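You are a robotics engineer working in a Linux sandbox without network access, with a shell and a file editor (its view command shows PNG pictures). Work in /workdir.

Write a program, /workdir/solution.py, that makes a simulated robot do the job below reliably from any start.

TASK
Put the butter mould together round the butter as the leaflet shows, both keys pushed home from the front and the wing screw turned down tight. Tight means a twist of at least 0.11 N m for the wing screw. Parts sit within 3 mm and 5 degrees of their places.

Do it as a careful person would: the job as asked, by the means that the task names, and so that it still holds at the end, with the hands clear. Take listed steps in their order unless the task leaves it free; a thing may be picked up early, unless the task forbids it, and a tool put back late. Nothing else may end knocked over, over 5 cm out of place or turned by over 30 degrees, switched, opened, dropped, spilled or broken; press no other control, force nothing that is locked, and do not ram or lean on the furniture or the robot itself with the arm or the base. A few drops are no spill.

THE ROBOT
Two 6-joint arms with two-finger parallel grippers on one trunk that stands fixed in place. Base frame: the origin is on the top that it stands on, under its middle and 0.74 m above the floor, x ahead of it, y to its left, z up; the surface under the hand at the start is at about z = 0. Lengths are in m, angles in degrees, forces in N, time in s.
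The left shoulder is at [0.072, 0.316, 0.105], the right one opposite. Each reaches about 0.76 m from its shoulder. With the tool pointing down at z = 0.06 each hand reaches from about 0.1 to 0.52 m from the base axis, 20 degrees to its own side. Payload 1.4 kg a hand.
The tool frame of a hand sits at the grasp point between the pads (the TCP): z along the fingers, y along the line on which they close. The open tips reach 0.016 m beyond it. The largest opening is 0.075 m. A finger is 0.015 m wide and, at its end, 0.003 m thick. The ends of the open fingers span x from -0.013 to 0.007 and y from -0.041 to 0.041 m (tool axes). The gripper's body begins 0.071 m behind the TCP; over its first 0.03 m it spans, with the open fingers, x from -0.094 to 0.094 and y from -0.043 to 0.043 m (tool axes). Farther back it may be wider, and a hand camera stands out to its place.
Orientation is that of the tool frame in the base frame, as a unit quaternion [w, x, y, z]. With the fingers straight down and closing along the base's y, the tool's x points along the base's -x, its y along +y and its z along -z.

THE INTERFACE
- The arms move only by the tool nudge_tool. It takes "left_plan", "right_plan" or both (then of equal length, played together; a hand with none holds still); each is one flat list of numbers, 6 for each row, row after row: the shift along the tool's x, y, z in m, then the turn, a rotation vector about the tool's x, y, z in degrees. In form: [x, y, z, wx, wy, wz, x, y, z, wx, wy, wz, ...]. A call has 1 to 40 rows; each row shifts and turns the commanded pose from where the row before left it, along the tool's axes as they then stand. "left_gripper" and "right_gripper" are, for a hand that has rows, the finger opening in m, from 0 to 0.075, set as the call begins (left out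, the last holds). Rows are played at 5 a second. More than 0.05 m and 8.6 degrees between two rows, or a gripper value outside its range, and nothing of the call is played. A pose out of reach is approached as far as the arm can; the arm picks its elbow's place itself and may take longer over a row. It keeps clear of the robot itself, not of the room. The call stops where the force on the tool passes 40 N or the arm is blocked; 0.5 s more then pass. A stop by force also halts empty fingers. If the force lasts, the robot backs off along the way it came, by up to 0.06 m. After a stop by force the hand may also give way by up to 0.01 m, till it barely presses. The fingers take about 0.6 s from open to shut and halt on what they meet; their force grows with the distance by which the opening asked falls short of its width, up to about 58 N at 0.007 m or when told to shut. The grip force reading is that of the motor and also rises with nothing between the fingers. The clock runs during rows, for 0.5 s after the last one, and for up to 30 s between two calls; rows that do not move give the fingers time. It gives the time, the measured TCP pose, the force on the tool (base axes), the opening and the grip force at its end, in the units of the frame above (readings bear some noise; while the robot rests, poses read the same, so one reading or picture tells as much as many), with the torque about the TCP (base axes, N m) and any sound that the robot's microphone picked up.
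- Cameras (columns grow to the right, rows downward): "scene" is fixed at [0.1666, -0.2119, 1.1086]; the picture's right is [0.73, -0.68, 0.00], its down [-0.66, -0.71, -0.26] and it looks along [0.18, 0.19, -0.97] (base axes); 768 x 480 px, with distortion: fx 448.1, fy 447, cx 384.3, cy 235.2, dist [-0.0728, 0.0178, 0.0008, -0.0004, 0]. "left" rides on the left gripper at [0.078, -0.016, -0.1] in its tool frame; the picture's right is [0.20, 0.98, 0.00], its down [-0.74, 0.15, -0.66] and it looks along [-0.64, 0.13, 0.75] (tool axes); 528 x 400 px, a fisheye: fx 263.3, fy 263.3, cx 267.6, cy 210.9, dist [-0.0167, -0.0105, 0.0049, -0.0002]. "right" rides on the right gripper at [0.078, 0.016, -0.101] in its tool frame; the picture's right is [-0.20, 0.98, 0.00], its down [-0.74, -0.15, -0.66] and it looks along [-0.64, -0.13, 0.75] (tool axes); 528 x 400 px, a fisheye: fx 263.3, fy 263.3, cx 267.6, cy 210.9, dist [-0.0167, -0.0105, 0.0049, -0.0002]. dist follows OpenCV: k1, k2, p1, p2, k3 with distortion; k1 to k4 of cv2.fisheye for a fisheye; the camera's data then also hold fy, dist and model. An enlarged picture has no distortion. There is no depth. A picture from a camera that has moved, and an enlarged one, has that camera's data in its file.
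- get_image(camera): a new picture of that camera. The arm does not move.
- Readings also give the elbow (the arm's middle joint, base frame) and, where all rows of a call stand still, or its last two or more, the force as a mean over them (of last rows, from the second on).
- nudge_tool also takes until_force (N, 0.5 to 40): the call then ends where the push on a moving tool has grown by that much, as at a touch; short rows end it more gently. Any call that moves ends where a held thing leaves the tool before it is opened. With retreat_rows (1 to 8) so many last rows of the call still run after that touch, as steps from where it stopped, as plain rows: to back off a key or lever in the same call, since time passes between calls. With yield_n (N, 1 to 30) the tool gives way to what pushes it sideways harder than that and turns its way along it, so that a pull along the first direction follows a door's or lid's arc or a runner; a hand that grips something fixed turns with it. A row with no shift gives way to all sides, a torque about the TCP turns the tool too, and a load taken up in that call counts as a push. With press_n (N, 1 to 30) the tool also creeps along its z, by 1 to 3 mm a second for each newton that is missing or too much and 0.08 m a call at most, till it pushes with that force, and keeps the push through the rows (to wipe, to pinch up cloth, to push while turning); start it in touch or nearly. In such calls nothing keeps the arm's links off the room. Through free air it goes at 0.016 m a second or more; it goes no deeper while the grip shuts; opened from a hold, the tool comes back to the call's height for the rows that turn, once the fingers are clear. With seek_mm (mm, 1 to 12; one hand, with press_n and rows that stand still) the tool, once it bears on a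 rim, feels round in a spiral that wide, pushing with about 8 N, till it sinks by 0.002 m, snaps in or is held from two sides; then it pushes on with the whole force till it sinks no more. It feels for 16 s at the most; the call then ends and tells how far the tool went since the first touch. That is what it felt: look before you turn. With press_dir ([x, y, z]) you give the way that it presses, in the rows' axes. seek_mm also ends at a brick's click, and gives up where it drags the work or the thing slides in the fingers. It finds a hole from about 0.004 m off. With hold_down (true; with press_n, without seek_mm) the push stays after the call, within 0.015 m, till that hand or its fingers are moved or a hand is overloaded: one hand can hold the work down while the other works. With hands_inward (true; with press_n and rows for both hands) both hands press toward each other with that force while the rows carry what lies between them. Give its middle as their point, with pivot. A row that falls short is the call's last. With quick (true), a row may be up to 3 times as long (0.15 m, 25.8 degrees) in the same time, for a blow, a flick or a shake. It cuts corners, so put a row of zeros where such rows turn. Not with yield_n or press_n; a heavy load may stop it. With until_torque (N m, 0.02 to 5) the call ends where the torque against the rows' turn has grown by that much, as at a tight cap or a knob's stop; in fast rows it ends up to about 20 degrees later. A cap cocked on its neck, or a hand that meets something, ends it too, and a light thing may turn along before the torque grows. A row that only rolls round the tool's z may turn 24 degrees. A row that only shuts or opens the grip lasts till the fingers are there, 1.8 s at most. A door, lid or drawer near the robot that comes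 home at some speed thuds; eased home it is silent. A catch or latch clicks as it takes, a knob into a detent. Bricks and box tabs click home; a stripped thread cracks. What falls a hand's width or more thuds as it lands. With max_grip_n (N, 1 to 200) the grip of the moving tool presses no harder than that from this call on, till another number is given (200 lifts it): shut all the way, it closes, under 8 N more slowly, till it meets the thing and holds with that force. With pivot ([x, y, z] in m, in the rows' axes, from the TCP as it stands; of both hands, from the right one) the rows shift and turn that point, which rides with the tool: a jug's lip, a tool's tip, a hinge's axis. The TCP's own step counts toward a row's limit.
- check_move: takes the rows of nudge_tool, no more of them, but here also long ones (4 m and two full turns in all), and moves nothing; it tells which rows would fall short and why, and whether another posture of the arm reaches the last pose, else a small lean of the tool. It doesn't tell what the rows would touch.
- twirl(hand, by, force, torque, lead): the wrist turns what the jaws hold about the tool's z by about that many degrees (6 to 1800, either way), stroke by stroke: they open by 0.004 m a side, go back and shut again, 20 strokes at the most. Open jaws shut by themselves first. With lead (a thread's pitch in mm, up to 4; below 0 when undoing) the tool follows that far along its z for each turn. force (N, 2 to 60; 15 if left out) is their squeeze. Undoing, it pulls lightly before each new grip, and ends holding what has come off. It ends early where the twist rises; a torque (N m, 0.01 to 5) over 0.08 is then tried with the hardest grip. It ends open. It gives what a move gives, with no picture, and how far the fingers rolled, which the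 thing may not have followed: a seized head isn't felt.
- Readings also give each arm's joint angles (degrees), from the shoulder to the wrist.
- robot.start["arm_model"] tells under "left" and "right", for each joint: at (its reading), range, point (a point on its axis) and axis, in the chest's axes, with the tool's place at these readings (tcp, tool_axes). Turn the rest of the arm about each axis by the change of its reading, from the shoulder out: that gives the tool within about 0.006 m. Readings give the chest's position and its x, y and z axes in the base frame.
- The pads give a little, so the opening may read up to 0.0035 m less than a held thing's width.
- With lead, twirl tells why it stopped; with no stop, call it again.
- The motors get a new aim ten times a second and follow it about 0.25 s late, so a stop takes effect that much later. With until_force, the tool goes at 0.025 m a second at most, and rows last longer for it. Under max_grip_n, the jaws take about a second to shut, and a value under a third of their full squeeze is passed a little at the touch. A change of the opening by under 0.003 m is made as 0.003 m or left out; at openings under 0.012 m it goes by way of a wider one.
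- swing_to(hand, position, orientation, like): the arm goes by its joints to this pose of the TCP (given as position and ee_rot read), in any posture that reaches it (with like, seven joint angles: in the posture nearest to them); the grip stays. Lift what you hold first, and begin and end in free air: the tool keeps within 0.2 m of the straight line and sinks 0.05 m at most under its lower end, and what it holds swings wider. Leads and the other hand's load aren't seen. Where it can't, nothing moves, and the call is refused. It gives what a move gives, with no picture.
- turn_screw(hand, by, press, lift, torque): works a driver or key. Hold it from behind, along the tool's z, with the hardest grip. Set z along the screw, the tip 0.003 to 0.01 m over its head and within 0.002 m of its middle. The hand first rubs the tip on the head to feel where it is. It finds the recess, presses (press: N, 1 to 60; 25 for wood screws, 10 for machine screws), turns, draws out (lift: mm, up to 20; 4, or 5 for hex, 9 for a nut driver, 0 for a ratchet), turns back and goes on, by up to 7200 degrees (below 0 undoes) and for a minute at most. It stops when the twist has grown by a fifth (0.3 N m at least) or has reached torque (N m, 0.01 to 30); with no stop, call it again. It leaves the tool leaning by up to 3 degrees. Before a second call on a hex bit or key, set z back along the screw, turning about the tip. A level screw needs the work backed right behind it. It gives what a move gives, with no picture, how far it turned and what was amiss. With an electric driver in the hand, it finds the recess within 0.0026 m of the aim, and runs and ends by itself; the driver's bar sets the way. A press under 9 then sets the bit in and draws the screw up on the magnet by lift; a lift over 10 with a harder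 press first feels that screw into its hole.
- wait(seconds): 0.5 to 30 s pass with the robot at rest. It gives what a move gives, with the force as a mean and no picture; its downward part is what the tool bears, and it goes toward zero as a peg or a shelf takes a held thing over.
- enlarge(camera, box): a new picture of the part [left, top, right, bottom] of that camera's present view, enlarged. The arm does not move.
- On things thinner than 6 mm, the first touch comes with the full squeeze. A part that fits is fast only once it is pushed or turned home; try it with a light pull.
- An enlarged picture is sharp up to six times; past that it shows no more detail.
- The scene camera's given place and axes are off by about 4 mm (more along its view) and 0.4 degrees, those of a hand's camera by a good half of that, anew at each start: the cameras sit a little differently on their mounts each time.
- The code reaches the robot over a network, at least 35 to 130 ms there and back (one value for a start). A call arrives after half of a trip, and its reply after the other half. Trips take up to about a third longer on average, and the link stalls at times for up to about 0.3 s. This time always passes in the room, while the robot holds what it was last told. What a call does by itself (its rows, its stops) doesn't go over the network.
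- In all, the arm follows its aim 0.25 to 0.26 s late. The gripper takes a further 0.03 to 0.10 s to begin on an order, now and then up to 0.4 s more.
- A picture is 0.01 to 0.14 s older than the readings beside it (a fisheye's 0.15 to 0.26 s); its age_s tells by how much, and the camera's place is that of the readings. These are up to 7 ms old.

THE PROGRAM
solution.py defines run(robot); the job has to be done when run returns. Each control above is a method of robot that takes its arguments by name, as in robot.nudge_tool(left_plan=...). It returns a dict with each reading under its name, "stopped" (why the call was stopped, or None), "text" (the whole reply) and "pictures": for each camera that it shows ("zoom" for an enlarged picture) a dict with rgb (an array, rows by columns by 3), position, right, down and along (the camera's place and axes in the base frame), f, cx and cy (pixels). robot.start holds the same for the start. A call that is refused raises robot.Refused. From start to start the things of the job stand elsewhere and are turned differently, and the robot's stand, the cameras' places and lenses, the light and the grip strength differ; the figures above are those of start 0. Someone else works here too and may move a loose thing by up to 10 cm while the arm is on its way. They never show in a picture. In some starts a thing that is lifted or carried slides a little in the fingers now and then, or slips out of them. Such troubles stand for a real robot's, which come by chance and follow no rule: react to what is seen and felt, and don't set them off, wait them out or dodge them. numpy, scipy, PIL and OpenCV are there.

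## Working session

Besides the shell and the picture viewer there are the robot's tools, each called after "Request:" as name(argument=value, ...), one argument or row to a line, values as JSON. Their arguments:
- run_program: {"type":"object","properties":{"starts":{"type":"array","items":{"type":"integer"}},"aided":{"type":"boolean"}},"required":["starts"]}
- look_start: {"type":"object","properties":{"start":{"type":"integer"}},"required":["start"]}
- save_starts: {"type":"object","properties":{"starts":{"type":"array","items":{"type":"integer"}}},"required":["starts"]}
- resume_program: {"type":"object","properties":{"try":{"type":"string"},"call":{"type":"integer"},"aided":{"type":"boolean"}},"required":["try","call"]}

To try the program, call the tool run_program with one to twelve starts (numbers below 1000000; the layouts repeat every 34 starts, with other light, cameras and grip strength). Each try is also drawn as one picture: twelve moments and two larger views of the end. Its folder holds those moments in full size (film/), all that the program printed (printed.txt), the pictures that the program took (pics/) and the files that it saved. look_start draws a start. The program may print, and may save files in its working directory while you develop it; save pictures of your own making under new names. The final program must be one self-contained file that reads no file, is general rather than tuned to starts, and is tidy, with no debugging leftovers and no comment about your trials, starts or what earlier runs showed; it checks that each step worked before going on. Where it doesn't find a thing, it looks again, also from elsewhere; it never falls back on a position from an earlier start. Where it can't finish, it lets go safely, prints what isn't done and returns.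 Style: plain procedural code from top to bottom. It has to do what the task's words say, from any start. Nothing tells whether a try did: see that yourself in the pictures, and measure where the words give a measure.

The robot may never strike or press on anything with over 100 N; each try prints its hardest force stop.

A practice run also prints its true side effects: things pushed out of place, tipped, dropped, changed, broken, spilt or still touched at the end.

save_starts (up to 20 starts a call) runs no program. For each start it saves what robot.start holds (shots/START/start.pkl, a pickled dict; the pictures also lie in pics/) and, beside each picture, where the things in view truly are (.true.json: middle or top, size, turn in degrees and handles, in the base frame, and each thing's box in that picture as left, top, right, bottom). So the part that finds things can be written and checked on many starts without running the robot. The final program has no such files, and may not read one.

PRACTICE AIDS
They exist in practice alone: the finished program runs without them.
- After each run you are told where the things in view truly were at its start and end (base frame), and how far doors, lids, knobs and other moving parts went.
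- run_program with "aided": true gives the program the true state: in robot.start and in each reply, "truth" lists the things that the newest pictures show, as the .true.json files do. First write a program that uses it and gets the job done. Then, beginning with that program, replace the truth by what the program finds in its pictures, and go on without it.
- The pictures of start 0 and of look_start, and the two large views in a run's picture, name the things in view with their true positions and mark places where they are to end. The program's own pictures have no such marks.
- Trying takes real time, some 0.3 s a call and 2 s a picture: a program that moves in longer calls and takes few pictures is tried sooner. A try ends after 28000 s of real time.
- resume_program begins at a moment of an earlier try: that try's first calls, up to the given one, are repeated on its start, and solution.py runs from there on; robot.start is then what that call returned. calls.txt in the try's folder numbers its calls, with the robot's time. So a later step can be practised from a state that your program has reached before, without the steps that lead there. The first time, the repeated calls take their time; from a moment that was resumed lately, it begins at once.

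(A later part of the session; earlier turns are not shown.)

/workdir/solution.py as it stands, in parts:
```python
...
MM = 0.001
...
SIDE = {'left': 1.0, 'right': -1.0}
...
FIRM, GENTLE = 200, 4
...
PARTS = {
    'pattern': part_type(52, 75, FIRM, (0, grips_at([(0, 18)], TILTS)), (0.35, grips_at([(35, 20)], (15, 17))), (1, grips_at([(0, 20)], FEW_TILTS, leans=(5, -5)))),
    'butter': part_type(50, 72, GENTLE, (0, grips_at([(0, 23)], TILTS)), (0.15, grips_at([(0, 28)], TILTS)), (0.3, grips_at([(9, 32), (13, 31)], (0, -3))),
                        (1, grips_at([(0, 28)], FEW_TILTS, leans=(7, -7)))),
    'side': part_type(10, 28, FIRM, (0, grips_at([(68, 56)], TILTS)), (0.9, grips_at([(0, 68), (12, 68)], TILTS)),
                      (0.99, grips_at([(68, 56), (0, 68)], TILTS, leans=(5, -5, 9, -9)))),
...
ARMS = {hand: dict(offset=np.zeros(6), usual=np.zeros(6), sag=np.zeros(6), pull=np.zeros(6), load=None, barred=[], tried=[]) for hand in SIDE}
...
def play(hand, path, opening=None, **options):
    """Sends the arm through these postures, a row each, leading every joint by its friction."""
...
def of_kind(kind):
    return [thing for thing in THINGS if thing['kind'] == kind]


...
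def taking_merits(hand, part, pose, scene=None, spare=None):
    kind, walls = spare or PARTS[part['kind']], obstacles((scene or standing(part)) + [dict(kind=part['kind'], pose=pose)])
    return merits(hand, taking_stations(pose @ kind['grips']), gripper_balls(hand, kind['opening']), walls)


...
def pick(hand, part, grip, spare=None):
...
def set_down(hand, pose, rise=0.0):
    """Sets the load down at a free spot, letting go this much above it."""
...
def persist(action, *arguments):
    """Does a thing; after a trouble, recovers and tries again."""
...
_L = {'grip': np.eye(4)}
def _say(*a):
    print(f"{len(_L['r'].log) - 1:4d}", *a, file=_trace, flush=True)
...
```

```bash
cd /workdir; cat s/y_run.py; sed -n 200,420p s/j_moves.py; grep -n "def check_load" -A28 s/h_look.py; cat mkr; cat mk; cat w/x_one.py
```

```text
# ---------------------------------------------------------------- the job

def do_step(base, task):
    if not done(STEPS[7]) and ('site' not in base or norm(misplacement('base', base['pose'], base['site'])).max() > 0.03):
        arrange_base(base)
        base['site'] = base['pose']
    fit_part(base, task)


def finish():
    base = of_kind('base')[0]
    for task in STEPS:
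        if not done(task):
            persist(do_step, base, task)
        for arm in ARMS.values():
            arm.update(barred=[], tried=[])
    persist(tighten, base, of_kind('screw')[0], of_kind('bar')[0])
    for key in of_kind('key'):
        persist(recheck_key, key, base, next(task for task in STEPS if task['name'] == key['task']))


def withdraw():
    """Sets down what the hands hold and takes them clear of everything."""
    for thing in THINGS:
        thing.pop('lost', None)
    for action in (recover, empty_hands, lambda: park('left'), lambda: park('right')):
        try:
            persist(action)
        except Trouble as trouble:
            print('While withdrawing:', trouble)


def run(robot):
    begin(robot)
    try:
        persist(survey)
        persist(find_missing)
        finish()
    except Trouble as trouble:
        left = [task['name'] for task in STEPS if not done(task)] + ['tightening the wing screw'] * (not any(thing.get('stopped') for thing in THINGS))
        print(f"Stopped because {trouble}. Not done: {', '.join(left) or 'the last check of the screw and the keys'}.")
    withdraw()
        return push(part)
    pick(choice[0], part, *choice[1:])
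    hand_over(choice[0], onward)


# ---------------------------------------------------------------- putting a part in its place

ASIDES = np.array([(0, 0, 0), (0, 0.5, 2), (1.2, -0.5, 1), (-1.2, 0.8, 1), (2, 0, 2.5), (-2, -0.8, 0)]) * MM


def align(hand, guide, place, away, tolerance, looking=True):
    """Moves the load till the pictures, else the readings, show it at this place, given in the guide's frame; the way in counts less."""
    for _ in range(6):
        arrive(hand, upright_enough(hand, load_to(hand, guide['pose'] @ place)), guide['pose'][:3, :3] @ away)
        if looking:
            look(hand, guide)
            check_sight(guide)
            check_load(hand)
        trim(hand)
        if norm(load_miss(hand, guide, place) * (1 - 0.8 * np.abs(away))).max() < tolerance:
            return


def load_miss(hand, guide, place):
    """How far each corner of the load is from this place, in the guide's axes."""
    return misplacement(ARMS[hand]['load']['kind'], tool(hand) @ ARMS[hand]['held'], guide['pose'] @ place) @ place[:3, :3].T


def wriggle(hand, guide):
    """Feels sideways and round with a load that is held up, bearing down lightly; True once it sinks."""
    T, height = forward(hand, ARMS[hand]['aim']), tool(hand)[2, 3]
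    about = flat(*(T @ ARMS[hand]['held'])[:2, 3], yaw_of(guide['pose']))
    for size, (x, y, yaw), sign in product((1, 1.75), ((0, 2 * MM, 0), (2 * MM, 0, 0), (0, 0, 1.5 * DEG)), (1, -1)):
        slide(hand, shift(z=height - 0.005 - T[2, 3]) @ about @ flat(*np.multiply((x, y, yaw), size * sign)) @ inv(about) @ T, 0.012)
        if tool(hand)[2, 3] < height - 0.0025:
            return True
    return False


def feed(hand, guide, place, start, end, bear):
    """Slides the load from one shift off its place to the other, a little at a time, till it is held up for good."""
    way, length = guide['pose'][:3, :3] @ unit(end - start), norm(end - start)
    wriggles = 0 if bear or ARMS[hand]['load']['kind'] == 'butter' else 2
    for share in np.linspace(0, 1, int(length / 0.009) + 2)[1:]:
        offset = start + share * (end - start) - np.interp(share, (0.45, 0.75), (bear, 0)) * UP
        before = tool(hand)
        slide(hand, load_to(hand, guide['pose'] @ shift(*offset) @ place), 0.012)
        lag, progress = (forward(hand, ARMS[hand]['aim']) - tool(hand))[:3, 3] @ way, (tool(hand) - before)[:3, 3] @ way
        if lag > 0.004 + bear * (2 if progress < 0.0025 else 4.5):
            if not wriggles or (load_miss(hand, guide, place) - end)[:, 2].max() < 0.004 or not wriggle(hand, guide):
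                return
            wriggles -= 1


def let_go_height(hand, pose, task):
    """How far above this pose the load has to be let go for the fingers to keep clear."""
    heights = np.linspace(*task['let_go'], 14)
    balls = releasing_balls(hand, task['kind'])
    spare = distance(obstacles(standing()), apply(load_to(hand, shift(z=heights) @ pose), balls[:, :3])) - balls[:, 3]
    return heights[np.argmax(np.r_[spare.min(1)[:-1] > 2.5 * MM, True])]


def snug_up(hand):
    """Draws a side toward the end by which it is held, so that its far end cannot stay on the groove's rim."""
    move_by(hand, 0.035 * (tool(hand) - tool(hand) @ ARMS[hand]['held'])[:3, 3] * (1, 1, 0), 0.012)


def insert(hand, guide, place, task):
    """Puts the load in its place, given in the guide's frame; where it catches, draws back and aims anew, a little aside."""
    arm = ARMS[hand]
    hover, near, away = task['hover'], task['near'], unit(np.sign(task['hover']))
    way_out = np.eye(3)[np.abs(near).argmax()] * np.sign(near)
    beside = task['beside'] * SIDE[hand] * (place @ inv(arm['held']))[:3, 1]
    park(OTHER[hand])
    over = guide['pose'] @ shift(*hover + beside) @ place
    for rise in (0.17 - over[2, 3], 0) if over[2, 3] < 0.13 else (0,):
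        travel(hand, upright_enough(hand, load_to(hand, shift(z=rise) @ guide['pose'] @ shift(*hover + beside) @ place)), UP)
        look(hand, guide, True)
        check_sight(guide)
    trim(hand)
    base = guide.get('on', guide)
    arm['load']['homes'].insert(0, (base, inv(base['pose']) @ guide['pose'] @ place))
    for aside in ASIDES - np.outer(ASIDES @ way_out, way_out):
        align(hand, guide, shift(*hover + beside) @ place, UP, 3 * MM)
        slide(hand, load_to(hand, guide['pose'] @ shift(*near + beside + (hover - near) * (0.4, 0.4, 0.15)) @ place))
        if task['beside']:
            align(hand, guide, shift(*near + beside) @ place, away, 1.2 * MM)
        align(hand, guide, shift(*near + aside) @ place, away, 0.6 * MM, not task['beside'])
        height = let_go_height(hand, guide['pose'] @ place, task)
        feed(hand, guide, place, way_out * (near @ way_out) + aside, way_out * height + aside, task['bear'])
        look(hand, guide)
        short = load_miss(hand, guide, place) @ way_out
        within = np.interp(height, task['let_go'], task['within'])
        if short.max() < max(height + 0.012, within) and short.mean() < within:
            return
        for station in (*np.outer((short.mean(), near @ way_out), way_out) - task['bear'] / 2 * UP, hover):
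            draw_out(hand, load_to(hand, guide['pose'] @ shift(*station) @ place))
        glance(hand)
        check_load(hand)
    arm['tried'].append(joints_for(hand, load_to(hand, guide['pose'] @ place)))
    arm['load']['doubts'] = sum(np.abs(q - arm['tried'][-1]).max() < 12 * DEG for q in arm['tried'])
    raise Trouble(f"the {task['name']} does not go in")


def nearest_place(part, base, task):
    return min(base['pose'] @ task['places'], key=lambda place: norm(misplacement(part['kind'], part['pose'], place)).max())


def in_place(part, base, task):
    """Whether the part, as last seen, sits in its place; the screw need only stand in its hole."""
    if part.get('on') is not base:
        return False
    if part['kind'] == 'screw':
        at = inv(base['pose']) @ part['pose']
        return norm(at[:2, 3]) < 0.02 and 0.105 < at[2, 3] < 0.1255 and at[2, 2] > np.cos(8 * DEG)
    miss = misplacement(part['kind'], part['pose'], nearest_place(part, base, task))
    raised, drawn = part['kind'] in BOARDS and miss[:, 2].max() > 0.0035, part['kind'] == 'key' and miss[:, 1].mean() < -0.0014
    return norm(miss).max() < 0.005 and not raised and not drawn


def sticks_out(part, base, task):
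    """Whether the part is a key that lies in its tenon without being home."""
    if part['kind'] != 'key' or part.get('on') is not base or in_place(part, base, task):
        return False
    miss = misplacement('key', part['pose'], nearest_place(part, base, task))
    return bool(np.all(np.abs(miss.mean(0)) < (0.004, 0.028, 0.006)) and np.ptp(miss, axis=0).max() < 0.015)


def push_home(key, base, task):
    """Pushes a key that sticks out of its tenon by its head, with shut fingers; gives the hand."""
    place, body, options = nearest_place(key, base, task), SHAPES['key'], []
    short, way = -(inv(place) @ key['pose'])[1, 3], place[:3, 1]
    for hand in SIDE:
        balls, grips = gripper_balls(hand, 0), PARTS['key']['grips'][PARTS['key']['final']]
        tips = apply(grips, balls[:, :3])
        foremost = np.where(tips[..., 2] < body['high'][2], tips[..., 1], -1).max(1)
        home = place @ shift(y=body['low'][1] - foremost) @ grips
        start = shift(*-(short + 0.008) * way) @ home
        merit = merits(hand, [*taking_stations(start), home], balls, obstacles(standing(key)), 1.5 * DEG)
        options += [(merit.max(), hand, start[merit.argmax()])]
    merit, hand, start = max(options, key=lambda option: option[0])
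    if merit < 0:
        base.pop('site', None)
        raise Trouble(f"no hand can push the {task['name']} home")
    approach(hand, key, inv(key['pose']) @ start, 0, 0.04, 1.0)
    move_by(hand, (short + 0.016) * way, 0.012)
    move_by(hand, -0.016 * way, 0.03)
    lift_clear(hand, 0.05)
    set_fingers(hand, PARTS['key']['opening'])
    return hand


def check_seat(hand, part, base, task):
    """Looks at a part that was just let go; at a board, or at one that does not seem to sit in its place, also from a better viewpoint."""
    expected = inv(base['pose']) @ part['pose']
    look(hand, part, True, 1.0, True)
    if part['kind'] in BOARDS or has_moved(base) or not shows(part) or not in_place(part, base, task):
        part['pose'] = base['pose'] @ expected
        inspect(part)
        check_sight(part)
    if not in_place(part, base, task):
        raise Trouble(f"the {task['name']} does not sit in its place")


def placing_room(hand, base, task):
    """For each way round that the load may lie in its place, how much room the joints have on the way there."""
    return joint_room(hand, placing_stations(base['pose'], task, inv(ARMS[hand]['held'])[None]))[:, 0]


def fetch(part, base, task):
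    """Gets the part into a hand that can put it in its place, by way of free spots if need be."""
    for _ in range(8):
        onward = onward_merits(part, base, task)
        if onward.max() < 0:
            base.pop('site', None)
            break
        for hand, arm in ARMS.items():
            if arm['load'] is part and arm['grip'] is not PARTS[part['kind']]:
                hand_over(hand, onward)
        for hand, arm in ARMS.items():
            if arm['load'] is part and placing_merits(hand, part, base, task, inv(arm['held'])[None]).max() > 0:
                return hand
        empty_hands()
        choice = choose_grip(part, onward)
        if choice:
            pick(choice[0], part, choice[1])
            if placing_room(choice[0], base, task).max() > -DEG:
                return choice[0]
        else:
            relay(part, onward)
    raise Trouble(f"no grip takes the {task['name']} to its place")


def next_part(base, task):
    """Of two like parts the one in hand comes first, then one that is already on the base, then the one that is easier to get."""
    parts = unplaced(task['kind'])
    return max(parts, key=lambda part: (any(arm['load'] is part for arm in ARMS.values()), part.get('on') is base,
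                                        choose_grip(part, onward_merits(part, base, task)) is not None, takeable(part, part['pose']) > 0))


def put_in(part, base, task):
    """Fetches the part, puts it in its place and lets go; gives the hand."""
    hand = fetch(part, base, task)
    merit = placing_merits(hand, part, base, task, inv(ARMS[hand]['held'])[None])[:, 0] + np.minimum(placing_room(hand, base, task), 2 * DEG)
    if part['kind'] == 'screw':
        start_screw(hand, base, task, merit > min(0, merit.max() - 1e-6))
    else:
        insert(hand, base, task['places'][merit.argmax()], task)
    if part['kind'] == 'side':
        snug_up(hand)
    let_go(hand)
    part['on'] = base
    return hand


def fit_part(base, task):
    part = next_part(base, task)
    if not in_place(part, base, task):
        if not sticks_out(part, base, task):
            hand = put_in(part, base, task)
        if sticks_out(part, base, task):
146:def check_load(hand):
147-    part = ARMS[hand]['load']
148-    part['doubts'] = 0 if shows(part, 0.4) else part['doubts'] + 1
149-    if part['doubts']:
150-        raise Trouble(f"the {part['kind']} is not in the fingers as it was taken")
151-
152-
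153-def viewpoint(target, views, sides):
154-    """A hand and a clear posture whose camera looks at the target from one of these sides, and from elsewhere than these views."""
155-    rng, options = np.random.default_rng(len(views)), []
156-    for hand, arm in ARMS.items():
157-        q = rng.uniform(np.array([-100, -45, -45, 30, -45, -105]) * DEG, np.array([100, 50, 40, 83, 45, 105]) * DEG, (20000, 6))
158-        eye = forward(hand, q) @ arm['mount']
159-        seen, at = apply(inv(eye), target[None])[:, 0], eye[:, :3, 3]
160-        cost = 3 * norm(unit(seen) - (0, -0.35, 0.94)) + 4 * np.abs(norm(seen) - 0.33) + 2 * (1 - (unit(at - target) @ np.transpose(sides)).max(1))
161-        cost += sum(np.exp(-norm(at - view['pose'][:3, 3]) / 0.08) for view in views) + 2 * bool(arm['load']) + 0.15 * np.abs(q - arm['aim']).max(1)
162-        best = np.argsort(cost)[:400]
163-        best = best[(clearance(hand, q[best], balls_of(hand), surroundings(hand), 0.15) > 0.03) & (room(hand, q[best]) > DEG)]
164-        sight = target + (at[best, None] - target) * np.linspace(0.15, 0.8, 14)[:, None]
165-        own, radii = arm_balls(links(hand, q[best]), np.zeros((0, 4)))
166-        past = np.minimum(distance(np.concatenate([FIXTURES, PARKED_WALLS[OTHER[hand]]]), sight), (norm(sight[:, :, None] - own[:, None]) - radii).min(2))
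167-        cost[best] += 4 * np.clip(1 - past.min(1) / 0.03, 0, 1)
168-        options += [(cost[k], hand, q[k]) for k in best]
169-    if not options:
170-        raise Trouble('there is no clear place to look from')
171-    return min(options, key=lambda option: option[0])[1:]
172-
173-
174-def go_to_see(target, views=(), sides=(UP,)):
#!/usr/bin/env python3
# usage: ./mkr extra.py|- 'RUN:mark' ...
import sys,os,pickle
os.system('./mk'); R={}
for a in sys.argv[2:]:
    run,mark=a.split(':'); n=pickle.load(open(f'runs/{run}/marks.pkl','rb'))[0][mark][0]; L=pickle.load(open(f'runs/{run}/log.pkl','rb'))
    first=pickle.load(open(f'runs/{run}/marks.pkl','rb'))[0]['end'][0]-(len(L)-1)
    t=[r[2]['t'] for r in L[:n-first+1] if isinstance(r[2],dict) and 't' in r[2]][-1]; R[t]=(f'/workdir/runs/{run}/marks.pkl',mark); print(run,mark,'call',n,'t',t)
open('solution.py','a').write(f'_RESUME = {R!r}\n'+(open(sys.argv[1]).read() if sys.argv[1]!='-' else ''))
#!/bin/sh
cd /workdir; cat s/[a-y]_*.py > solution.py; [ "$1" = final ] || cat s/z_log.py >> solution.py
if [ "$1" = resume ]; then echo "_RESUME = ('/workdir/runs/$2/marks.pkl', '$3')" >> solution.py; [ -n "$4" ] && cat $4 >> solution.py; python3 -c "import pickle; print('call', pickle.load(open('runs/$2/marks.pkl','rb'))[0]['$3'][0])"; fi
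python3 -m pyflakes solution.py 2>/dev/null; python3 -m py_compile solution.py
def extra():
    base = of_kind('base')[0]
    if _RESUME[1].startswith('recover'): persist(recover)
    kind = next(t for t in STEPS if not done(t))['kind']
    for task in [t for t in STEPS if not done(t) and t['kind'] == kind]:
        persist(do_step, base, task)
        print('done', task['name'])
```

```bash
cd /workdir; sed -n 1,175p s/i_plan.py; cat s/z_log.py | sed -n 1,123p | cut -c1-170
```

```text
# ---------------------------------------------------------------- choosing hands, grips and spots on the table

def joint_room(hand, stations):
    """The least room that the joints have at the stations (first axis) of each way of the tool."""
    return room(hand, joints_for(hand, np.array(stations))).min(0)


def merits(hand, stations, balls, walls, least=2.5 * DEG):
    """How good each way of the tool is at its stations; below zero where it cannot be used."""
    spare = joint_room(hand, stations)
    merit, usable = np.full(spare.shape, -1.0), spare > least
    if usable.any():
        q = joints_for(hand, np.array(stations)[:, usable])
        clear = clearance(hand, q, balls, np.concatenate([walls, PARKED_WALLS[OTHER[hand]]])).min(0)
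        merit[usable] = np.where(clear > 2.5 * MM, 1 + np.minimum(clear / (8 * MM), 1) + np.minimum(spare[usable] / (8 * DEG), 1), -1)
        for tried in ARMS[hand]['tried']:
            merit[usable] *= np.where(np.abs(q[0] - tried).max(-1) < 12 * DEG, 0.6, 1)
    return merit


def way_out(T):
    """The way in which open fingers leave what they are round: straight up, or back along themselves if they close aslant."""
    return np.where(np.abs(T[..., 2:3, 1]) < 0.22, UP, -T[..., :3, 2])


def taking_stations(T):
    away = way_out(T)
    return [T, shift(*np.moveaxis(away * np.where(away[..., 2:] == 1, 0.02, 0.05), -1, 0)) @ T]


def placing_stations(mould, task, grips):
    return [mould @ (shift(*way) @ task['places'][:, None] @ grips) for way in (max(task['let_go'][1], 0) * UP, task['near'])]


def releasing_balls(hand, kind):
    return np.vstack([gripper_balls(hand, PARTS[kind]['width'] + extra) for extra in (0, 0.007)])


def taking_merits(hand, part, pose, scene=None, spare=None):
    kind, walls = spare or PARTS[part['kind']], obstacles((scene or standing(part)) + [dict(kind=part['kind'], pose=pose)])
    return merits(hand, taking_stations(pose @ kind['grips']), gripper_balls(hand, kind['opening']), walls)


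def spare_grips(part):
    return SPARE_GRIPS[part['kind']] if 'on' in part or part['pose'][2, 2] < 0.99 else ()


def takeable(part, pose, scene=None, spares=()):
    """The merit of the best grip on the part at this pose; below zero where no hand can take it."""
    return max(taking_merits(hand, part, pose, scene, spare).max() for hand in SIDE for spare in (None, *spares))


def placing_merits(hand, part, base, task, grips):
    """For each way round that the part may lie in its place, and each grip, how well the hand can put it there."""
    return merits(hand, placing_stations(base['pose'], task, grips), releasing_balls(hand, part['kind']), obstacles(standing(part)), 1.5 * DEG)


def onward_merits(part, base, task):
    """For each hand and grip, how well it can put the part in its place."""
    kind = PARTS[part['kind']]
    return np.where(kind['direct'], [placing_merits(hand, part, base, task, squared(kind['grips'])).max(0) for hand in SIDE], -1)


def chart_of(things):
    return distance(obstacles(things)[len(FIXTURES):], CELLS + 3 * MM * UP)


def free_chart(things):
    """How far each spot of the table is from these things, the robot and the table's edge."""
    return np.minimum(distance(obstacles(things), CELLS + 3 * MM * UP), TABLE['inland'] - 0.02)


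def free_spots(part, keep_out, attitude=None):
    """Poses where the part can be set down for a while, and how welcome each is; butter stays on its slab or the pattern block if it can."""
    x, y, yaw = grid(np.arange(0.16, 0.55, 0.025), np.arange(-0.45, 0.5, 0.025), np.arange(0, 360, 30) * DEG)
    rest = resting(part['kind'], attitude if attitude is not None else LYING_SCREW if part['kind'] == 'screw' else UPRIGHT)
    half = apply(rest, SHAPES[part['kind']]['corners']).max(0)[:2]
    points = apply(flat(x, y, yaw), np.c_[np.transpose(grid(np.linspace(-1, 1, 7), (-1, 0, 1))) * half, np.zeros(21)])
    free = on_map(free_chart(standing(part) + keep_out), points).min(1)
    poses, welcome = (flat(x, y, yaw) @ rest)[free > 0.03], 6 * free[free > 0.03]
    if part['kind'] == 'butter':
        along, yaw = grid((-0.03, 0, 0.03), np.arange(0, 180, 15) * DEG)
        clean = [slab['pose'] @ flat(along, 0, yaw) @ shift(z=0.005) for slab in of_kind('slab')]
        clean += [block['pose'] @ flat(0, 0, yaw[:12]) @ shift(z=0.012) for block in of_kind('pattern') if 'on' in block]
        poses = np.concatenate([shift(z=-0.005) @ poses] + clean)
        welcome = np.r_[welcome - 5, np.zeros(len(poses) - len(welcome))]
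    return poses, welcome


def choose_grip(part, onward):
    """The hand and the grip with which the part can go straight to its place, or None."""
    kind = PARTS[part['kind']]
    take = np.array([taking_merits(hand, part, part['pose']) for hand in SIDE])
    worth = np.where(np.minimum(take, onward) > 0, take / 2 + onward - kind['awkward'], -9)
    hand, grip = np.unravel_index(worth.argmax(), worth.shape)
    return (list(SIDE)[hand], kind['grips'][grip]) if worth.max() > -9 else None


def spot_for_load(hand):
    """A free spot where the hand can set its load down with the grip it has, and how far above it the fingers have to stay."""
    part = ARMS[hand]['load']
    for rise in (0, 0.006, 0.012, 0.024):
        for attitude in (None, *FALLEN[part['kind']]):
            poses, welcome = free_spots(part, [], attitude)
            stations = taking_stations(shift(z=rise) @ poses @ inv(ARMS[hand]['held']))
            merit = merits(hand, stations, gripper_balls(hand, ARMS[hand]['gap'] + 0.007), obstacles(standing()))
            if merit.max(initial=-1) > 0:
                return poses[np.where(merit > 0, merit + welcome - norm(poses[:, :2, 3] - tool(hand)[:2, 3]), -99).argmax()], rise
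    raise Trouble(f"there is no free spot for the {part['kind']}")


def choose_relay(part, onward, keep_out=()):
    """A hand, a grip and a free spot from which the part gets to its place in one more move, else in two."""
    kind = PARTS[part['kind']]
    poses, welcome = free_spots(part, list(keep_out))
    take = np.array([taking_merits(hand, part, part['pose']) for hand in SIDE])
    spare = np.minimum(np.stack([joint_room(hand, taking_stations(poses[:, None] @ kind['grips'])) for hand in SIDE], 1) / (8 * DEG), 1.3)
    first, last = np.where(take > 0, spare, -1).max((1, 2)), np.where(onward > 0, spare, -1).max((1, 2))
    between = np.minimum(spare, np.minimum(spare, (last + np.minimum(welcome, 0))[:, None, None]).max(0, initial=-1)).max((1, 2))
    worth = np.minimum(first, np.maximum(last, 0.2 * between)) + welcome - 0.5 * norm(poses[:, :2, 3] - part['pose'][:2, 3])
    moved = np.abs(poses - part['pose']).max((1, 2)) > 0.02
    options, direct = [], 0
    for k in [k for k in np.argsort(-worth) if first[k] > 0.4 and moved[k] and max(last[k], between[k]) > 0.4][:600]:
        there = np.array([taking_merits(hand, part, poses[k]) for hand in SIDE])
        both = np.where(np.minimum(take, there) > 0, np.minimum(take, there) - kind['awkward'], -9)
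        hand, grip = np.unravel_index(both.argmax(), both.shape)
        if both.max() > -9:
            options.append((worth[k] + both.max() + 2 * np.where(onward > 0, there, 0).max(), list(SIDE)[hand], kind['grips'][grip], poses[k]))
            direct += np.minimum(onward, there).max() > 0
        if direct > 20:
            break
    if not options:
        raise Trouble(f"no hand can take the {part['kind']} to a free spot")
    return max(options, key=lambda option: option[0])[1:]


def push_spots(part, points, way):
    """Where fingertips can begin to move a part this way, each with its cost: behind its foot, else on its flat top or behind its upper corners."""
    own, middle, top = WALLS[part['kind']] @ inv(part['pose']), middle_of(part), points[:, 2].max()
    foot, crest = points[points[:, 2] < points[:, 2].min() + 0.013], points[points[:, 2] > top - 0.008]
    aims = [(0, np.r_[foot[:, :2].mean(0), foot[:, 2].min() + 0.005])]
    if 'on' in part:
        aims += [(2, crest.mean(0) + share * (crest[norm(crest - crest.mean(0)).argmax()] - crest.mean(0)) - 0.004 * UP) for share in (-0.85, 0, 0.85)]
    lines = [(cost, aim - np.arange(0, 0.2, 0.002)[:, None] * way) for cost, aim in aims]
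    spots = [(cost, line[np.argmax(distance(own, line) > 0.017)]) for cost, line in lines]
    return spots + [(3, np.r_[middle[:2], top + 0.006])] * int(top - points[:, 2].min() < 0.017 and part['kind'] != 'key')


def choose_push(part):
    """For a part that no hand can take: a hand, the pose of its shut fingers at the part, how far they bear down, and the shift that frees it; or None."""
    others, points, options = obstacles(standing(part)), apply(part['pose'], SHAPES[part['kind']]['points'][::7]), []
    least = np.clip(distance(others, points) - 0.003, -1, np.clip(distance(others, points).min() - 0.0015, -0.002, 0.01))
    for heading in np.arange(0, 360, 15) * DEG:
        way = turn('z', yaw_of(part['pose']) + heading)[:3, 0]
        for length in (0.03, 0.06, 0.1, 0.15):
            swept = points + np.linspace(0.02, length, 6)[:, None, None] * way
            if np.any(distance(others, swept) < least) or on_map(TABLE['inland'], swept).min() < 0.03:
                break
            after = min(takeable(part, shift(*share * length * way) @ part['pose'], None, spare_grips(part)) for share in (0.7, 1))
            falls_free = 'on' in part and distance(others, (middle_of(part) + length * way) * (1, 1, 0)) > 0.02
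            for hand, (cost, spot) in product(SIDE, push_spots(part, points, way) if after > 0 or falls_free else ()):
                tips = shift(*spot) @ turn('z', yaw_of(part['pose']) + heading + np.arange(4) * np.pi / 2) @ turn('x', np.pi)
                T, balls = (leaning(hand, tips, np.arange(-40, 45, 8) * DEG) @ shift(z=-0.016)).reshape(-1, 4, 4), gripper_balls(hand, 0)
                merit = np.minimum(merits(hand, taking_stations(T), balls, obstacles(standing())),
                                   merits(hand, [shift(*share * (length + 0.012) * way) @ T for share in (0.5, 1)], balls, others))
                worth = merit + after - cost + T[:, 2, 2] * -3 + np.cos(4 * heading) - 8 * length
                options += [(worth[k], hand, T[k], 0.013 * (cost == 3), (length + 0.012) * way) for k in np.flatnonzero(merit > 0)]
    return max(options, key=lambda option: option[0])[1:] if options else None


def choose_meeting(giver, kind, grip, width, onward):
    """Where in the air the other hand can take over a part that is held with this grip: worth, the part's pose and that hand's grip."""
    taker, rng, grips = OTHER[giver], np.random.default_rng(0), PARTS[kind]['grips']


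# dev only: records every call for offline replay, traces the main functions
import pickle as _pickle, time as _time, traceback as _tb, copy as _copy, os as _os
_trace = open('trace.txt', 'w')
_L = {'grip': np.eye(4)}
def _say(*a):
    print(f"{len(_L['r'].log) - 1:4d}", *a, file=_trace, flush=True)
def _fmt(P): return f"({P[0,3]*1e3:.1f},{P[1,3]*1e3:.1f},{P[2,3]*1e3:.1f},{yaw_of(P)/DEG:.1f})"
def _state():
    return _copy.deepcopy((ARMS, THINGS))
class _Logged:
    def __init__(self, robot):
        self._robot, self.start, self.Refused, self.log = robot, robot.start, robot.Refused, [('start', {}, self._pack(robot.start), 0)]
        self.t0 = _time.time()
    def _pack(self, r):
        r = dict(r)
        r['pictures'] = {k: dict(v, rgb=cv2.imencode('.jpg', v['rgb'], [1, 97])[1]) for k, v in (r.get('pictures') or {}).items()}
        return r
    def __getattr__(self, name):
        def call(**kw):
            try:
                r = getattr(self._robot, name)(**kw)
            except self.Refused as e:
                self.log.append((name, kw, str(e), _time.time() - self.t0)); _say('REFUSED', name, e); raise
            self.log.append((name, kw, self._pack(r), _time.time() - self.t0))
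            if r.get('stopped'): _say('STOPPED', r['stopped'])
            if r.get('sound') or r.get('sounds'): _say('SOUND', r.get('sound') or r.get('sounds'))
            return r
        return call
_states = []
def _wrap(name, before=None, after=None):
    f = globals()[name]
    def g(*a, **k):
        if before: before(*a, **k)
        try:
            r = f(*a, **k)
        except Trouble as e:
            if not getattr(e, 'told', 0): _say('TROUBLE', name, e); e.told = 1
            raise
        if after: after(r, *a, **k)
        return r
    globals()[name] = g
def _look_before(hand, subject=None, *a, **k):
    _L['before'] = (len(_L['r'].log), _state(), [t is subject for t in THINGS].index(True) if subject else None, hand, a, k); _L['tool'] = inv(tool(hand)) @ subject['pose
def _look_after(views, hand, subject=None, *a, **k):
    _states.append(_L['before'] + (_state(),))
    arm = ARMS[hand]; o = f"  look {hand[0]}"
    if subject:
        d = (inv(tool(hand)) @ subject['pose'] @ inv(_L['tool']))
        at = apply(_L['tool'], SHAPES[subject['kind']]['body'].mean(0))
        o += f" {subject['kind']} m{subject['match']:.2f}/{subject['edges']} w{subject.get('on', subject)['weakest']:.2f} shift {np.round((apply(d, at) - at) / MM, 1)}"
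    if arm['load']:
        o += f" | load m{arm['load']['match']:.2f}/{arm['load']['edges']}"
        if 'goal' in _L and subject:
            d = step_of(inv(subject['pose'] @ _L['goal']) @ arm['load']['pose']); o += f" off {np.round(d[:3] / MM, 1)} {np.round(d[3:] / DEG, 1)}"
        else: d = step_of(_L['grip'] @ arm['held']); o += f" slip {np.round(d[:3] / MM, 1)} {np.round(d[3:] / DEG, 1)}"
    elif subject and 'on' in subject and subject['on']['kind'] == 'base':
        o += ' at ' + _fmt(inv(subject['on']['pose']) @ subject['pose'])
    _say(o)
def _pick(hand, part, grip, spare=None):
    _L['grip'] = grip; _L.pop('goal', None)
    _say('pick', hand, part['kind'], _fmt(part['pose']), 'grip', np.round(grip[:3, 3] / MM), 'tilt', round(np.arcsin(grip[2, 0]) / DEG), 'lean', round(np.arcsin(grip[2, 1
_wrap('glance', _look_before, _look_after)
_wrap('pick', _pick)
_wrap('measure_mount', None, lambda r, hand: _say('mount', step_of(ARMS[hand]['mount'] @ inv(ARMS[hand]['given_mount'])) * np.r_[[1e3] * 3, [1 / DEG] * 3]))
_wrap('survey', None, lambda r: _say('survey', *[t['kind'] + _fmt(t['pose']) + f"{t.get('match', 0):.2f}" for t in THINGS], ARMS['left']['usual'] / DEG, ARMS['right']['us
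_wrap('drag', lambda hand, base, grip, way: _say('drag', hand, _fmt(way[0]), '->', _fmt(way[-1])), lambda r, hand, base, *a: _say('  base at', _fmt(base['pose'])))
_wrap('set_down', lambda hand, pose, *a: _say('set_down', _fmt(pose), *a))
_wrap('insert', lambda hand, guide, place, task: (_L.update(goal=place), _say('insert', task['name'])))
_wrap('feed', None, lambda r, hand, *a: _say('  feed', np.round((forward(hand, ARMS[hand]['aim']) - tool(hand))[:3, 3] / MM, 1)))
_wrap('shut', None, lambda r, hand, *a: _say('  gap', round(ARMS[hand]['gap'] / MM, 1), next(c[2] for c in _L['r'].log[::-1] if hand + '_gripper_force' in c[2])[hand + '_
_wrap('straighten', lambda key, base, task: _say('straighten', _fmt(inv(base['pose']) @ key['pose']))); _wrap('recheck_key', None, lambda r, key, base, task: _say('rechec
_wrap('push_home', lambda key, base, task: _say('push_home', _fmt(inv(base['pose']) @ key['pose']))); _wrap('route'); _wrap('play'); _wrap('fit_part'); _wrap('fetch'); _w
def _mark(name):
    while name in _marks: name += '+'
    _say('STEP', name); snapshot(name)
_wrap('do_step', lambda base, task: _mark(task['name'])); _wrap('tighten', lambda *a: _mark('tighten')); _wrap('recover', lambda: _mark('recover'))
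_wrap('search', lambda kind, *a: _say('search', kind), lambda r, *a: _say('  found', r[0] and (_fmt(r[0]['pose']), round(r[0]['match'], 2)), len(r[1])))
_wrap('stroke', None, lambda r, *a: _say('  stroke', r, TWISTS['free'][-4:], TWISTS['stiff']))
_wrap('lettering', None, lambda r, *a: _say('lettering', round(r, 3)))
_wrap('push', lambda part: _say('push', part['kind'], _fmt(part['pose']))); _wrap('found_at_home', None, lambda r, *a: _say('found_at_home', r)); _wrap('inspect', lambda 
def _seat(r, hand, part, base, task):
    if part['kind'] != 'screw': _say('  seat', np.abs(misplacement(part['kind'], part['pose'], nearest_place(part, base, task))).max(0) / MM)
_wrap('check_seat', None, _seat); _wrap('draw_out'); _wrap('snug_up', None, lambda r, hand: _say('  snug', ARMS[hand]['force']))
_falls = []
def _fell(r, kind, around, reach):
    _say('  fallen_near', kind, np.round(around / MM), round(reach, 2), r and f"{_fmt(r['pose'])} {r['pose'][2, :3]} m{r['match']:.2f}/{r['edges']} gain {r['gain']:.2f}")
def _viewed(r, around, reach, scene):
    _falls.append((len(_L['r'].log), _copy.deepcopy(([{k: v[k] for k in ('rgb', 'f', 'cx', 'cy', 'pose', 'grippers', 'hand')} | dict(whole=dict(rgb=v['whole']['rgb'])) fo
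_wrap('fallen_near', None, _fell); _wrap('views_round', None, _viewed); _wrap('hand_over', lambda giver, *a: _say('hand_over', giver))
_wrap('settle', None, lambda r, part, scene: _say('  settled', _fmt(part['pose']), part['pose'][2, :3], 'on' in part and part['on']['kind']))
_marks = {}
def snapshot(name): _marks[name] = (len(_L['r'].log) - 1 + _L.get('first', 0), _state())
def _resume(robot):
    global _RESUME
    if isinstance(_RESUME, dict): _RESUME = _RESUME[min(_RESUME, key=lambda t: abs(t - robot.start['t']))]
    (A, T), table = _pickle.load(open(_RESUME[0], 'rb'))[0][_RESUME[1]][1], _pickle.load(open(_RESUME[0], 'rb'))[1]
    _L['first'] = _pickle.load(open(_RESUME[0], 'rb'))[0][_RESUME[1]][0]
    ROBOT['robot'] = robot; THINGS[:] = T; TABLE.update(table)
    for h in SIDE: ARMS[h].clear(); ARMS[h].update({'barred': [], 'tried': [], **A[h]}, **(dict(grip=PARTS[A[h]['load']['kind']]) if A[h]['load'] else {}))
    for t in THINGS:
        if t.pop('sited', 0): t['site'] = t['pose']
    try:
        if 'extra' in globals(): extra()
        else:
            if _RESUME[1].startswith('recover'): recover()
            finish()
    except Trouble as e: print('GAVE UP', e)
    withdraw()
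_RESUME = None
_run = run
def run(robot):
    np.set_printoptions(precision=2, suppress=True, linewidth=200)
    r = _L['r'] = _Logged(robot)
    try:
        (_resume if _RESUME else _run)(r)
    except Exception as e:
        print('CRASH', repr(e), '|', ' > '.join(f'{f.name}:{f.lineno}' for f in _tb.extract_tb(e.__traceback__) if f.name != 'g'))
    finally:
        snapshot('end'); _pickle.dump((_marks, TABLE), open('marks.pkl', 'wb'))
        _pickle.dump(_falls, open('falls.pkl', 'wb')); _pickle.dump(r.log, open('log.pkl', 'wb')); _pickle.dump((_states, TABLE), open('states.pkl', 'wb'))
        print('calls', len(r.log), 'real s', round(_time.time() - r.t0), 'cpu', round(_time.process_time()), 'rss', __import__('resource').getrusage(0).ru_maxrss // 1024)
```

```bash
cd /workdir; cat > w/x_butter.py <<'E'

_shut = shut
def shut(hand, width, force=FIRM):
    if force == FIRM: return _shut(hand, width, force)
    for opening in (0.055, _L['target']):
        r = play(hand, [ARMS[hand]['aim']], opening)
    _say('  soft', _L['target'], r[hand + '_finger_gap'], r[hand + '_gripper_force'])
def finish():
    rng = np.random.default_rng(int(abs(ARMS['left']['q'][0]) * 1e4))
    part, kind = of_kind('butter')[0], PARTS['butter']
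    for target in (47, 47, 47, 47, 47, 47, 47, 47):
        _L['target'] = target * MM
        try:
            take = np.array([taking_merits(hand, part, part['pose']) for hand in SIDE])
            worth = np.where((take > 0) & kind['direct'], rng.uniform(size=take.shape) - 0.5 * kind['awkward'], -9)
            h, g = np.unravel_index(worth.argmax(), worth.shape); hand = list(SIDE)[h]
            pose = part['pose'].copy()
            pick(hand, part, kind['grips'][g])
            set_down(hand, pose)
        except Trouble as e:
            print('trouble', e)
            persist(recover); persist(empty_hands)
E
./mk; cat w/x_butter.py >> solution.py; python3 -m py_compile solution.py
```

```text
(no output)
```

Request:
run_program(
  starts=[59,35,27,53,48,85],
)

```text
start 59: the program ran to its end; ended at 338 s after 274 calls; force stops 0; side effects: none; picture: runs/062_start59/film.png
truly, at the start (base frame, m): mould base middle [0.429, 0.193, 0.078], turned -5.0 degrees; pattern block middle [0.251, -0.082, 0.006], turned 179.0 degrees; block of butter middle [0.397, -0.017, 0.021], turned -91.0 degrees; pressing block middle [0.476, -0.181, 0.017], turned 97.0 degrees; long side middle [0.324, 0.455, 0.037], turned -58.0 degrees; end board middle [0.256, 0.412, 0.033], turned -58.0 degrees; wooden key middle [0.279, -0.154, 0.009], turned -86.0 degrees; long side middle [0.358, 0.477, 0.037], turned -58.0 degrees; end board middle [0.29, 0.434, 0.033], turned -58.0 degrees; wooden key middle [0.398, -0.121, 0.009], turned -48.0 degrees; bridge bar middle [0.173, 0.122, 0.008], turned -92.0 degrees; wing screw middle [0.393, 0.499, 0.032], turned -58.0 degrees; drying block middle [0.325, 0.456, 0.01], turned -58.0 degrees; butter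 slab middle [0.412, 0.023, 0.003], turned -94.0 degrees; leaflet middle [0.703, -0.013, 0.133], turned -86.0 degrees
truly, at the end (base frame, m): mould base middle [0.429, 0.193, 0.078], turned -5.0 degrees; pattern block middle [0.251, -0.082, 0.006], turned 179.0 degrees; block of butter middle [0.392, -0.017, 0.021], turned -92.0 degrees; pressing block middle [0.476, -0.181, 0.017], turned 97.0 degrees; long side middle [0.324, 0.455, 0.037], turned -58.0 degrees; end board middle [0.256, 0.412, 0.033], turned -58.0 degrees; wooden key middle [0.279, -0.154, 0.009], turned -86.0 degrees; long side middle [0.358, 0.477, 0.037], turned -58.0 degrees; end board middle [0.29, 0.434, 0.033], turned -58.0 degrees; wooden key middle [0.398, -0.121, 0.009], turned -48.0 degrees; bridge bar middle [0.173, 0.122, 0.008], turned -92.0 degrees; wing screw middle [0.393, 0.499, 0.032], turned -58.0 degrees; drying block middle [0.325, 0.456, 0.01], turned -58.0 degrees
calls 275 real s 428 cpu 30 rss 426

start 35: the program ran to its end; ended at 295 s after 254 calls; force stops 0; side effects: none; picture: runs/062_start35/film.png
truly, at the start (base frame, m): mould base middle [0.418, 0.166, 0.078], turned -81.0 degrees; pattern block middle [0.217, -0.008, 0.006], turned 123.0 degrees; block of butter middle [0.484, -0.076, 0.021], turned -95.0 degrees; pressing block middle [0.401, -0.253, 0.017], turned 21.0 degrees; long side middle [0.395, 0.463, 0.037], turned -93.0 degrees; end board middle [0.316, 0.467, 0.033], turned -93.0 degrees; wooden key middle [0.275, -0.137, 0.009], turned -126.0 degrees; long side middle [0.435, 0.46, 0.037], turned -93.0 degrees; end board middle [0.355, 0.465, 0.033], turned -93.0 degrees; wooden key middle [0.276, -0.322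, 0.009], turned 69.0 degrees; bridge bar middle [0.578, 0.242, 0.008], turned 77.0 degrees; wing screw middle [0.477, 0.458, 0.032], turned -93.0 degrees; drying block middle [0.397, 0.463, 0.01], turned -93.0 degrees; butter slab middle [0.484, -0.076, 0.003], turned -95.0 degrees; leaflet middle [0.67, -0.143, 0.133], turned -90.0 degrees
truly, at the end (base frame, m): mould base middle [0.418, 0.166, 0.078], turned -81.0 degrees; pattern block middle [0.217, -0.008, 0.006], turned 123.0 degrees; block of butter middle [0.48, -0.079, 0.021], turned -96.0 degrees; pressing block middle [0.401, -0.253, 0.017], turned 21.0 degrees; long side middle [0.395, 0.463, 0.037], turned -93.0 degrees; end board middle [0.316, 0.467, 0.033], turned -93.0 degrees; wooden key middle [0.275, -0.137, 0.009], turned -126.0 degrees; long side middle [0.435, 0.46, 0.037], turned -93.0 degrees; end board middle [0.355, 0.465, 0.033], turned -93.0 degrees; wooden key middle [0.276, -0.322, 0.009], turned 69.0 degrees; bridge bar middle [0.578, 0.242, 0.008], turned 77.0 degrees; wing screw middle [0.477, 0.458, 0.032], turned -93.0 degrees; drying block middle [0.397, 0.463, 0.01], turned -93.0 degrees
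trouble the right arm stopped: stopped in row 1 (right hand): the held thing left the tool; the commanded pose is now the measured one
trouble the right arm stopped: stopped in row 1 (right hand): the held thing left the tool; the commanded pose is now the measured one
calls 255 real s 373 cpu 28 rss 418

start 27: the program ran to its end; ended at 277 s after 255 calls; force stops 0; side effects: none; picture: runs/062_start27/film.png
truly, at the start (base frame, m): mould base middle [0.44, 0.121, 0.078], turned -91.0 degrees; pattern block middle [0.166, -0.081, 0.006], turned -30.0 degrees; block of butter middle [0.365, -0.172, 0.021], turned -29.0 degrees; pressing block middle [0.532, -0.07, 0.017], turned -162.0 degrees; long side middle [0.43, 0.418, 0.037], turned -115.0 degrees; end board middle [0.357, 0.452, 0.033], turned -115.0 degrees; wooden key middle [0.163, -0.205, 0.009], turned 5.0 degrees; long side middle [0.466, 0.401, 0.037], turned -115.0 degrees; end board middle [0.394, 0.435, 0.033], turned -115.0 degrees; wooden key middle [0.389, -0.286, 0.009], turned 164.0 degrees; bridge bar middle [0.199, 0.135, 0.008], turned 167.0 degrees; wing screw middle [0.504, 0.383, 0.032], turned -115.0 degrees; drying block middle [0.431, 0.417, 0.01], turned -115.0 degrees; butter slab middle [0.38, -0.126, 0.003], turned -124.0 degrees; leaflet middle [0.712, -0.189, 0.133], turned -89.0 degrees
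truly, at the end (base frame, m): mould base middle [0.44, 0.121, 0.078], turned -91.0 degrees; block of butter middle [0.363, -0.175, 0.021], turned -29.0 degrees; pressing block middle [0.532, -0.07, 0.017], turned -162.0 degrees; long side middle [0.43, 0.418, 0.037], turned -115.0 degrees; end board middle [0.357, 0.452, 0.033], turned -115.0 degrees; wooden key middle [0.163, -0.205, 0.009], turned 5.0 degrees; long side middle [0.466, 0.401, 0.037], turned -115.0 degrees; end board middle [0.394, 0.435, 0.033], turned -115.0 degrees; wooden key middle [0.389, -0.286, 0.009], turned 164.0 degrees; bridge bar middle [0.199, 0.135, 0.008], turned 167.0 degrees; wing screw middle [0.504, 0.383, 0.032], turned -115.0 degrees; drying block middle [0.431, 0.417, 0.01], turned -115.0 degrees; butter slab middle [0.38, -0.126, 0.003], turned -124.0 degrees
calls 256 real s 367 cpu 30 rss 434

start 53: the program ran to its end; ended at 288 s after 254 calls; force stops 0; side effects: none; picture: runs/062_start53/film.png
truly, at the start (base frame, m): mould base middle [0.461, 0.206, 0.078], turned 5.0 degrees; pattern block middle [0.495, -0.071, 0.006], turned -85.0 degrees; block of butter middle [0.415, -0.13, 0.021], turned 90.0 degrees; pressing block middle [0.479, -0.233, 0.017], turned 171.0 degrees; long side middle [0.4, 0.443, 0.037], turned -115.0 degrees; end board middle [0.328, 0.477, 0.033], turned -115.0 degrees; wooden key middle [0.369, -0.219, 0.009], turned 121.0 degrees; long side middle [0.436, 0.426, 0.037], turned -115.0 degrees; end board middle [0.364, 0.46, 0.033], turned -115.0 degrees; wooden key middle [0.25, -0.235, 0.009], turned -178.0 degrees; bridge bar middle [0.177, 0.006, 0.008], turned 53.0 degrees; wing screw middle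 [0.474, 0.409, 0.032], turned -115.0 degrees; drying block middle [0.401, 0.443, 0.01], turned -115.0 degrees; butter slab middle [0.406, -0.081, 0.003], turned -93.0 degrees; leaflet middle [0.709, -0.11, 0.133], turned -85.0 degrees
truly, at the end (base frame, m): mould base middle [0.461, 0.206, 0.078], turned 5.0 degrees; pattern block middle [0.495, -0.071, 0.006], turned -85.0 degrees; block of butter middle [0.401, -0.135, 0.021], turned 85.0 degrees; pressing block middle [0.479, -0.233, 0.017], turned 171.0 degrees; long side middle [0.4, 0.443, 0.037], turned -115.0 degrees; end board middle [0.328, 0.477, 0.033], turned -115.0 degrees; wooden key middle [0.369, -0.219, 0.009], turned 121.0 degrees; long side middle [0.436, 0.426, 0.037], turned -115.0 degrees; end board middle [0.364, 0.46, 0.033], turned -115.0 degrees; wooden key middle [0.25, -0.235, 0.009], turned -178.0 degrees; bridge bar middle [0.177, 0.006, 0.008], turned 53.0 degrees; wing screw middle [0.474, 0.409, 0.032], turned -115.0 degrees; drying block middle [0.401, 0.443, 0.01], turned -115.0 degrees; butter slab middle [0.398, -0.082, 0.003], turned -96.0 degrees
trouble the right arm stopped: stopped in row 1 (right hand): the held thing left the tool; the commanded pose is now the measured one
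calls 255 real s 377 cpu 31 rss 427

start 48: the program ran to its end; ended at 289 s after 253 calls; force stops 0; side effects: none; picture: runs/062_start48/film.png
truly, at the start (base frame, m): mould base middle [0.464, 0.195, 0.078], turned 20.0 degrees; pattern block middle [0.274, -0.072, 0.006], turned -87.0 degrees; block of butter middle [0.408, -0.049, 0.021], turned -100.0 degrees; pressing block middle [0.414, -0.252, 0.017], turned -153.0 degrees; long side middle [0.343, 0.457, 0.037], turned -99.0 degrees; end board middle [0.264, 0.469, 0.033], turned -99.0 degrees; wooden key middle [0.276, -0.199, 0.009], turned 161.0 degrees; long side middle [0.383, 0.451, 0.037], turned -99.0 degrees; end board middle [0.304, 0.463, 0.033], turned -99.0 degrees; wooden key middle [0.342, -0.335, 0.009], turned 63.0 degrees; bridge bar middle [0.19, 0.1, 0.008], turned 43.0 degrees; wing screw middle [0.424, 0.445, 0.032], turned -99.0 degrees; drying block middle [0.345, 0.457, 0.01], turned -99.0 degrees; leaflet middle [0.625, -0.229, 0.133], turned -99.0 degrees; butter slab middle [0.408, -0.049, 0.003], turned -100.0 degrees
truly, at the end (base frame, m): mould base middle [0.464, 0.195, 0.078], turned 20.0 degrees; pattern block middle [0.274, -0.072, 0.006], turned -87.0 degrees; block of butter middle [0.4, -0.053, 0.021], turned -101.0 degrees; pressing block middle [0.414, -0.252, 0.017], turned -153.0 degrees; long side middle [0.343, 0.457, 0.037], turned -99.0 degrees; end board middle [0.264, 0.469, 0.033], turned -99.0 degrees; wooden key middle [0.276, -0.199, 0.009], turned 161.0 degrees; long side middle [0.383, 0.451, 0.037], turned -99.0 degrees; end board middle [0.304, 0.463, 0.033], turned -99.0 degrees; wooden key middle [0.342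, -0.335, 0.009], turned 63.0 degrees; bridge bar middle [0.19, 0.1, 0.008], turned 43.0 degrees; wing screw middle [0.424, 0.445, 0.032], turned -99.0 degrees; drying block middle [0.345, 0.457, 0.01], turned -99.0 degrees; butter slab middle [0.404, -0.048, 0.003], turned -100.0 degrees; leaflet middle [0.625, -0.229, 0.133], turned -99.0 degrees
trouble the right arm stopped: stopped in row 1 (right hand): the held thing left the tool; the commanded pose is now the measured one
trouble the right arm stopped: stopped in row 1 (right hand): the held thing left the tool; the commanded pose is now the measured one
trouble the left arm stopped: stopped in row 1 (left hand): the held thing left the tool; the commanded pose is now the measured one
calls 254 real s 375 cpu 30 rss 426

start 85: the program ran to its end; ended at 348 s after 309 calls; force stops 0; side effects: mould butter broken; picture: runs/062_start85/film.png
truly, at the start (base frame, m): mould base middle [0.393, 0.189, 0.078], turned 87.0 degrees; pattern block middle [0.194, 0.049, 0.006], turned -66.0 degrees; block of butter middle [0.397, -0.047, 0.021], turned 44.0 degrees; pressing block middle [0.495, -0.008, 0.017], turned 84.0 degrees; long side middle [0.368, 0.475, 0.037], turned -85.0 degrees; end board middle [0.288, 0.468, 0.033], turned -85.0 degrees; wooden key middle [0.222, -0.07, 0.009], turned -63.0 degrees; long side middle [0.407, 0.478, 0.037], turned -85.0 degrees; end board middle [0.328, 0.471, 0.033], turned -85.0 degrees; wooden key middle [0.286, -0.232, 0.009], turned -121.0 degrees; bridge bar middle [0.171, 0.244, 0.008], turned 92.0 degrees; wing screw middle [0.476, 0.551, 0.027], turned 175.0 degrees; drying block middle [0.369, 0.475, 0.01], turned -85.0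 degrees; butter slab middle [0.38, -0.037, 0.003], turned -91.0 degrees; leaflet middle [0.656, -0.001, 0.133], turned -95.0 degrees
truly, at the end (base frame, m): mould base middle [0.393, 0.189, 0.078], turned 87.0 degrees; pattern block middle [0.194, 0.049, 0.006], turned -66.0 degrees; block of butter middle [0.381, -0.047, 0.021], turned 41.0 degrees; pressing block middle [0.495, -0.008, 0.017], turned 84.0 degrees; long side middle [0.368, 0.475, 0.037], turned -85.0 degrees; end board middle [0.288, 0.468, 0.033], turned -85.0 degrees; wooden key middle [0.222, -0.07, 0.009], turned -63.0 degrees; long side middle [0.407, 0.478, 0.037], turned -85.0 degrees; end board middle [0.328, 0.471, 0.033], turned -85.0 degrees; wooden key middle [0.286, -0.232, 0.009], turned -121.0 degrees; bridge bar middle [0.171, 0.244, 0.008], turned 92.0 degrees; wing screw middle [0.476, 0.551, 0.027], turned 175.0 degrees; drying block middle [0.369, 0.475, 0.01], turned -85.0 degrees; butter slab middle [0.372, -0.033, 0.003], turned -92.0 degrees
trouble the left arm stopped: stopped in row 1 (left hand): the held thing left the tool; the commanded pose is now the measured one
trouble the butter is not in the fingers as it was taken
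trouble the butter is not in the fingers as it was taken
calls 310 real s 444 cpu 38 rss 426
```

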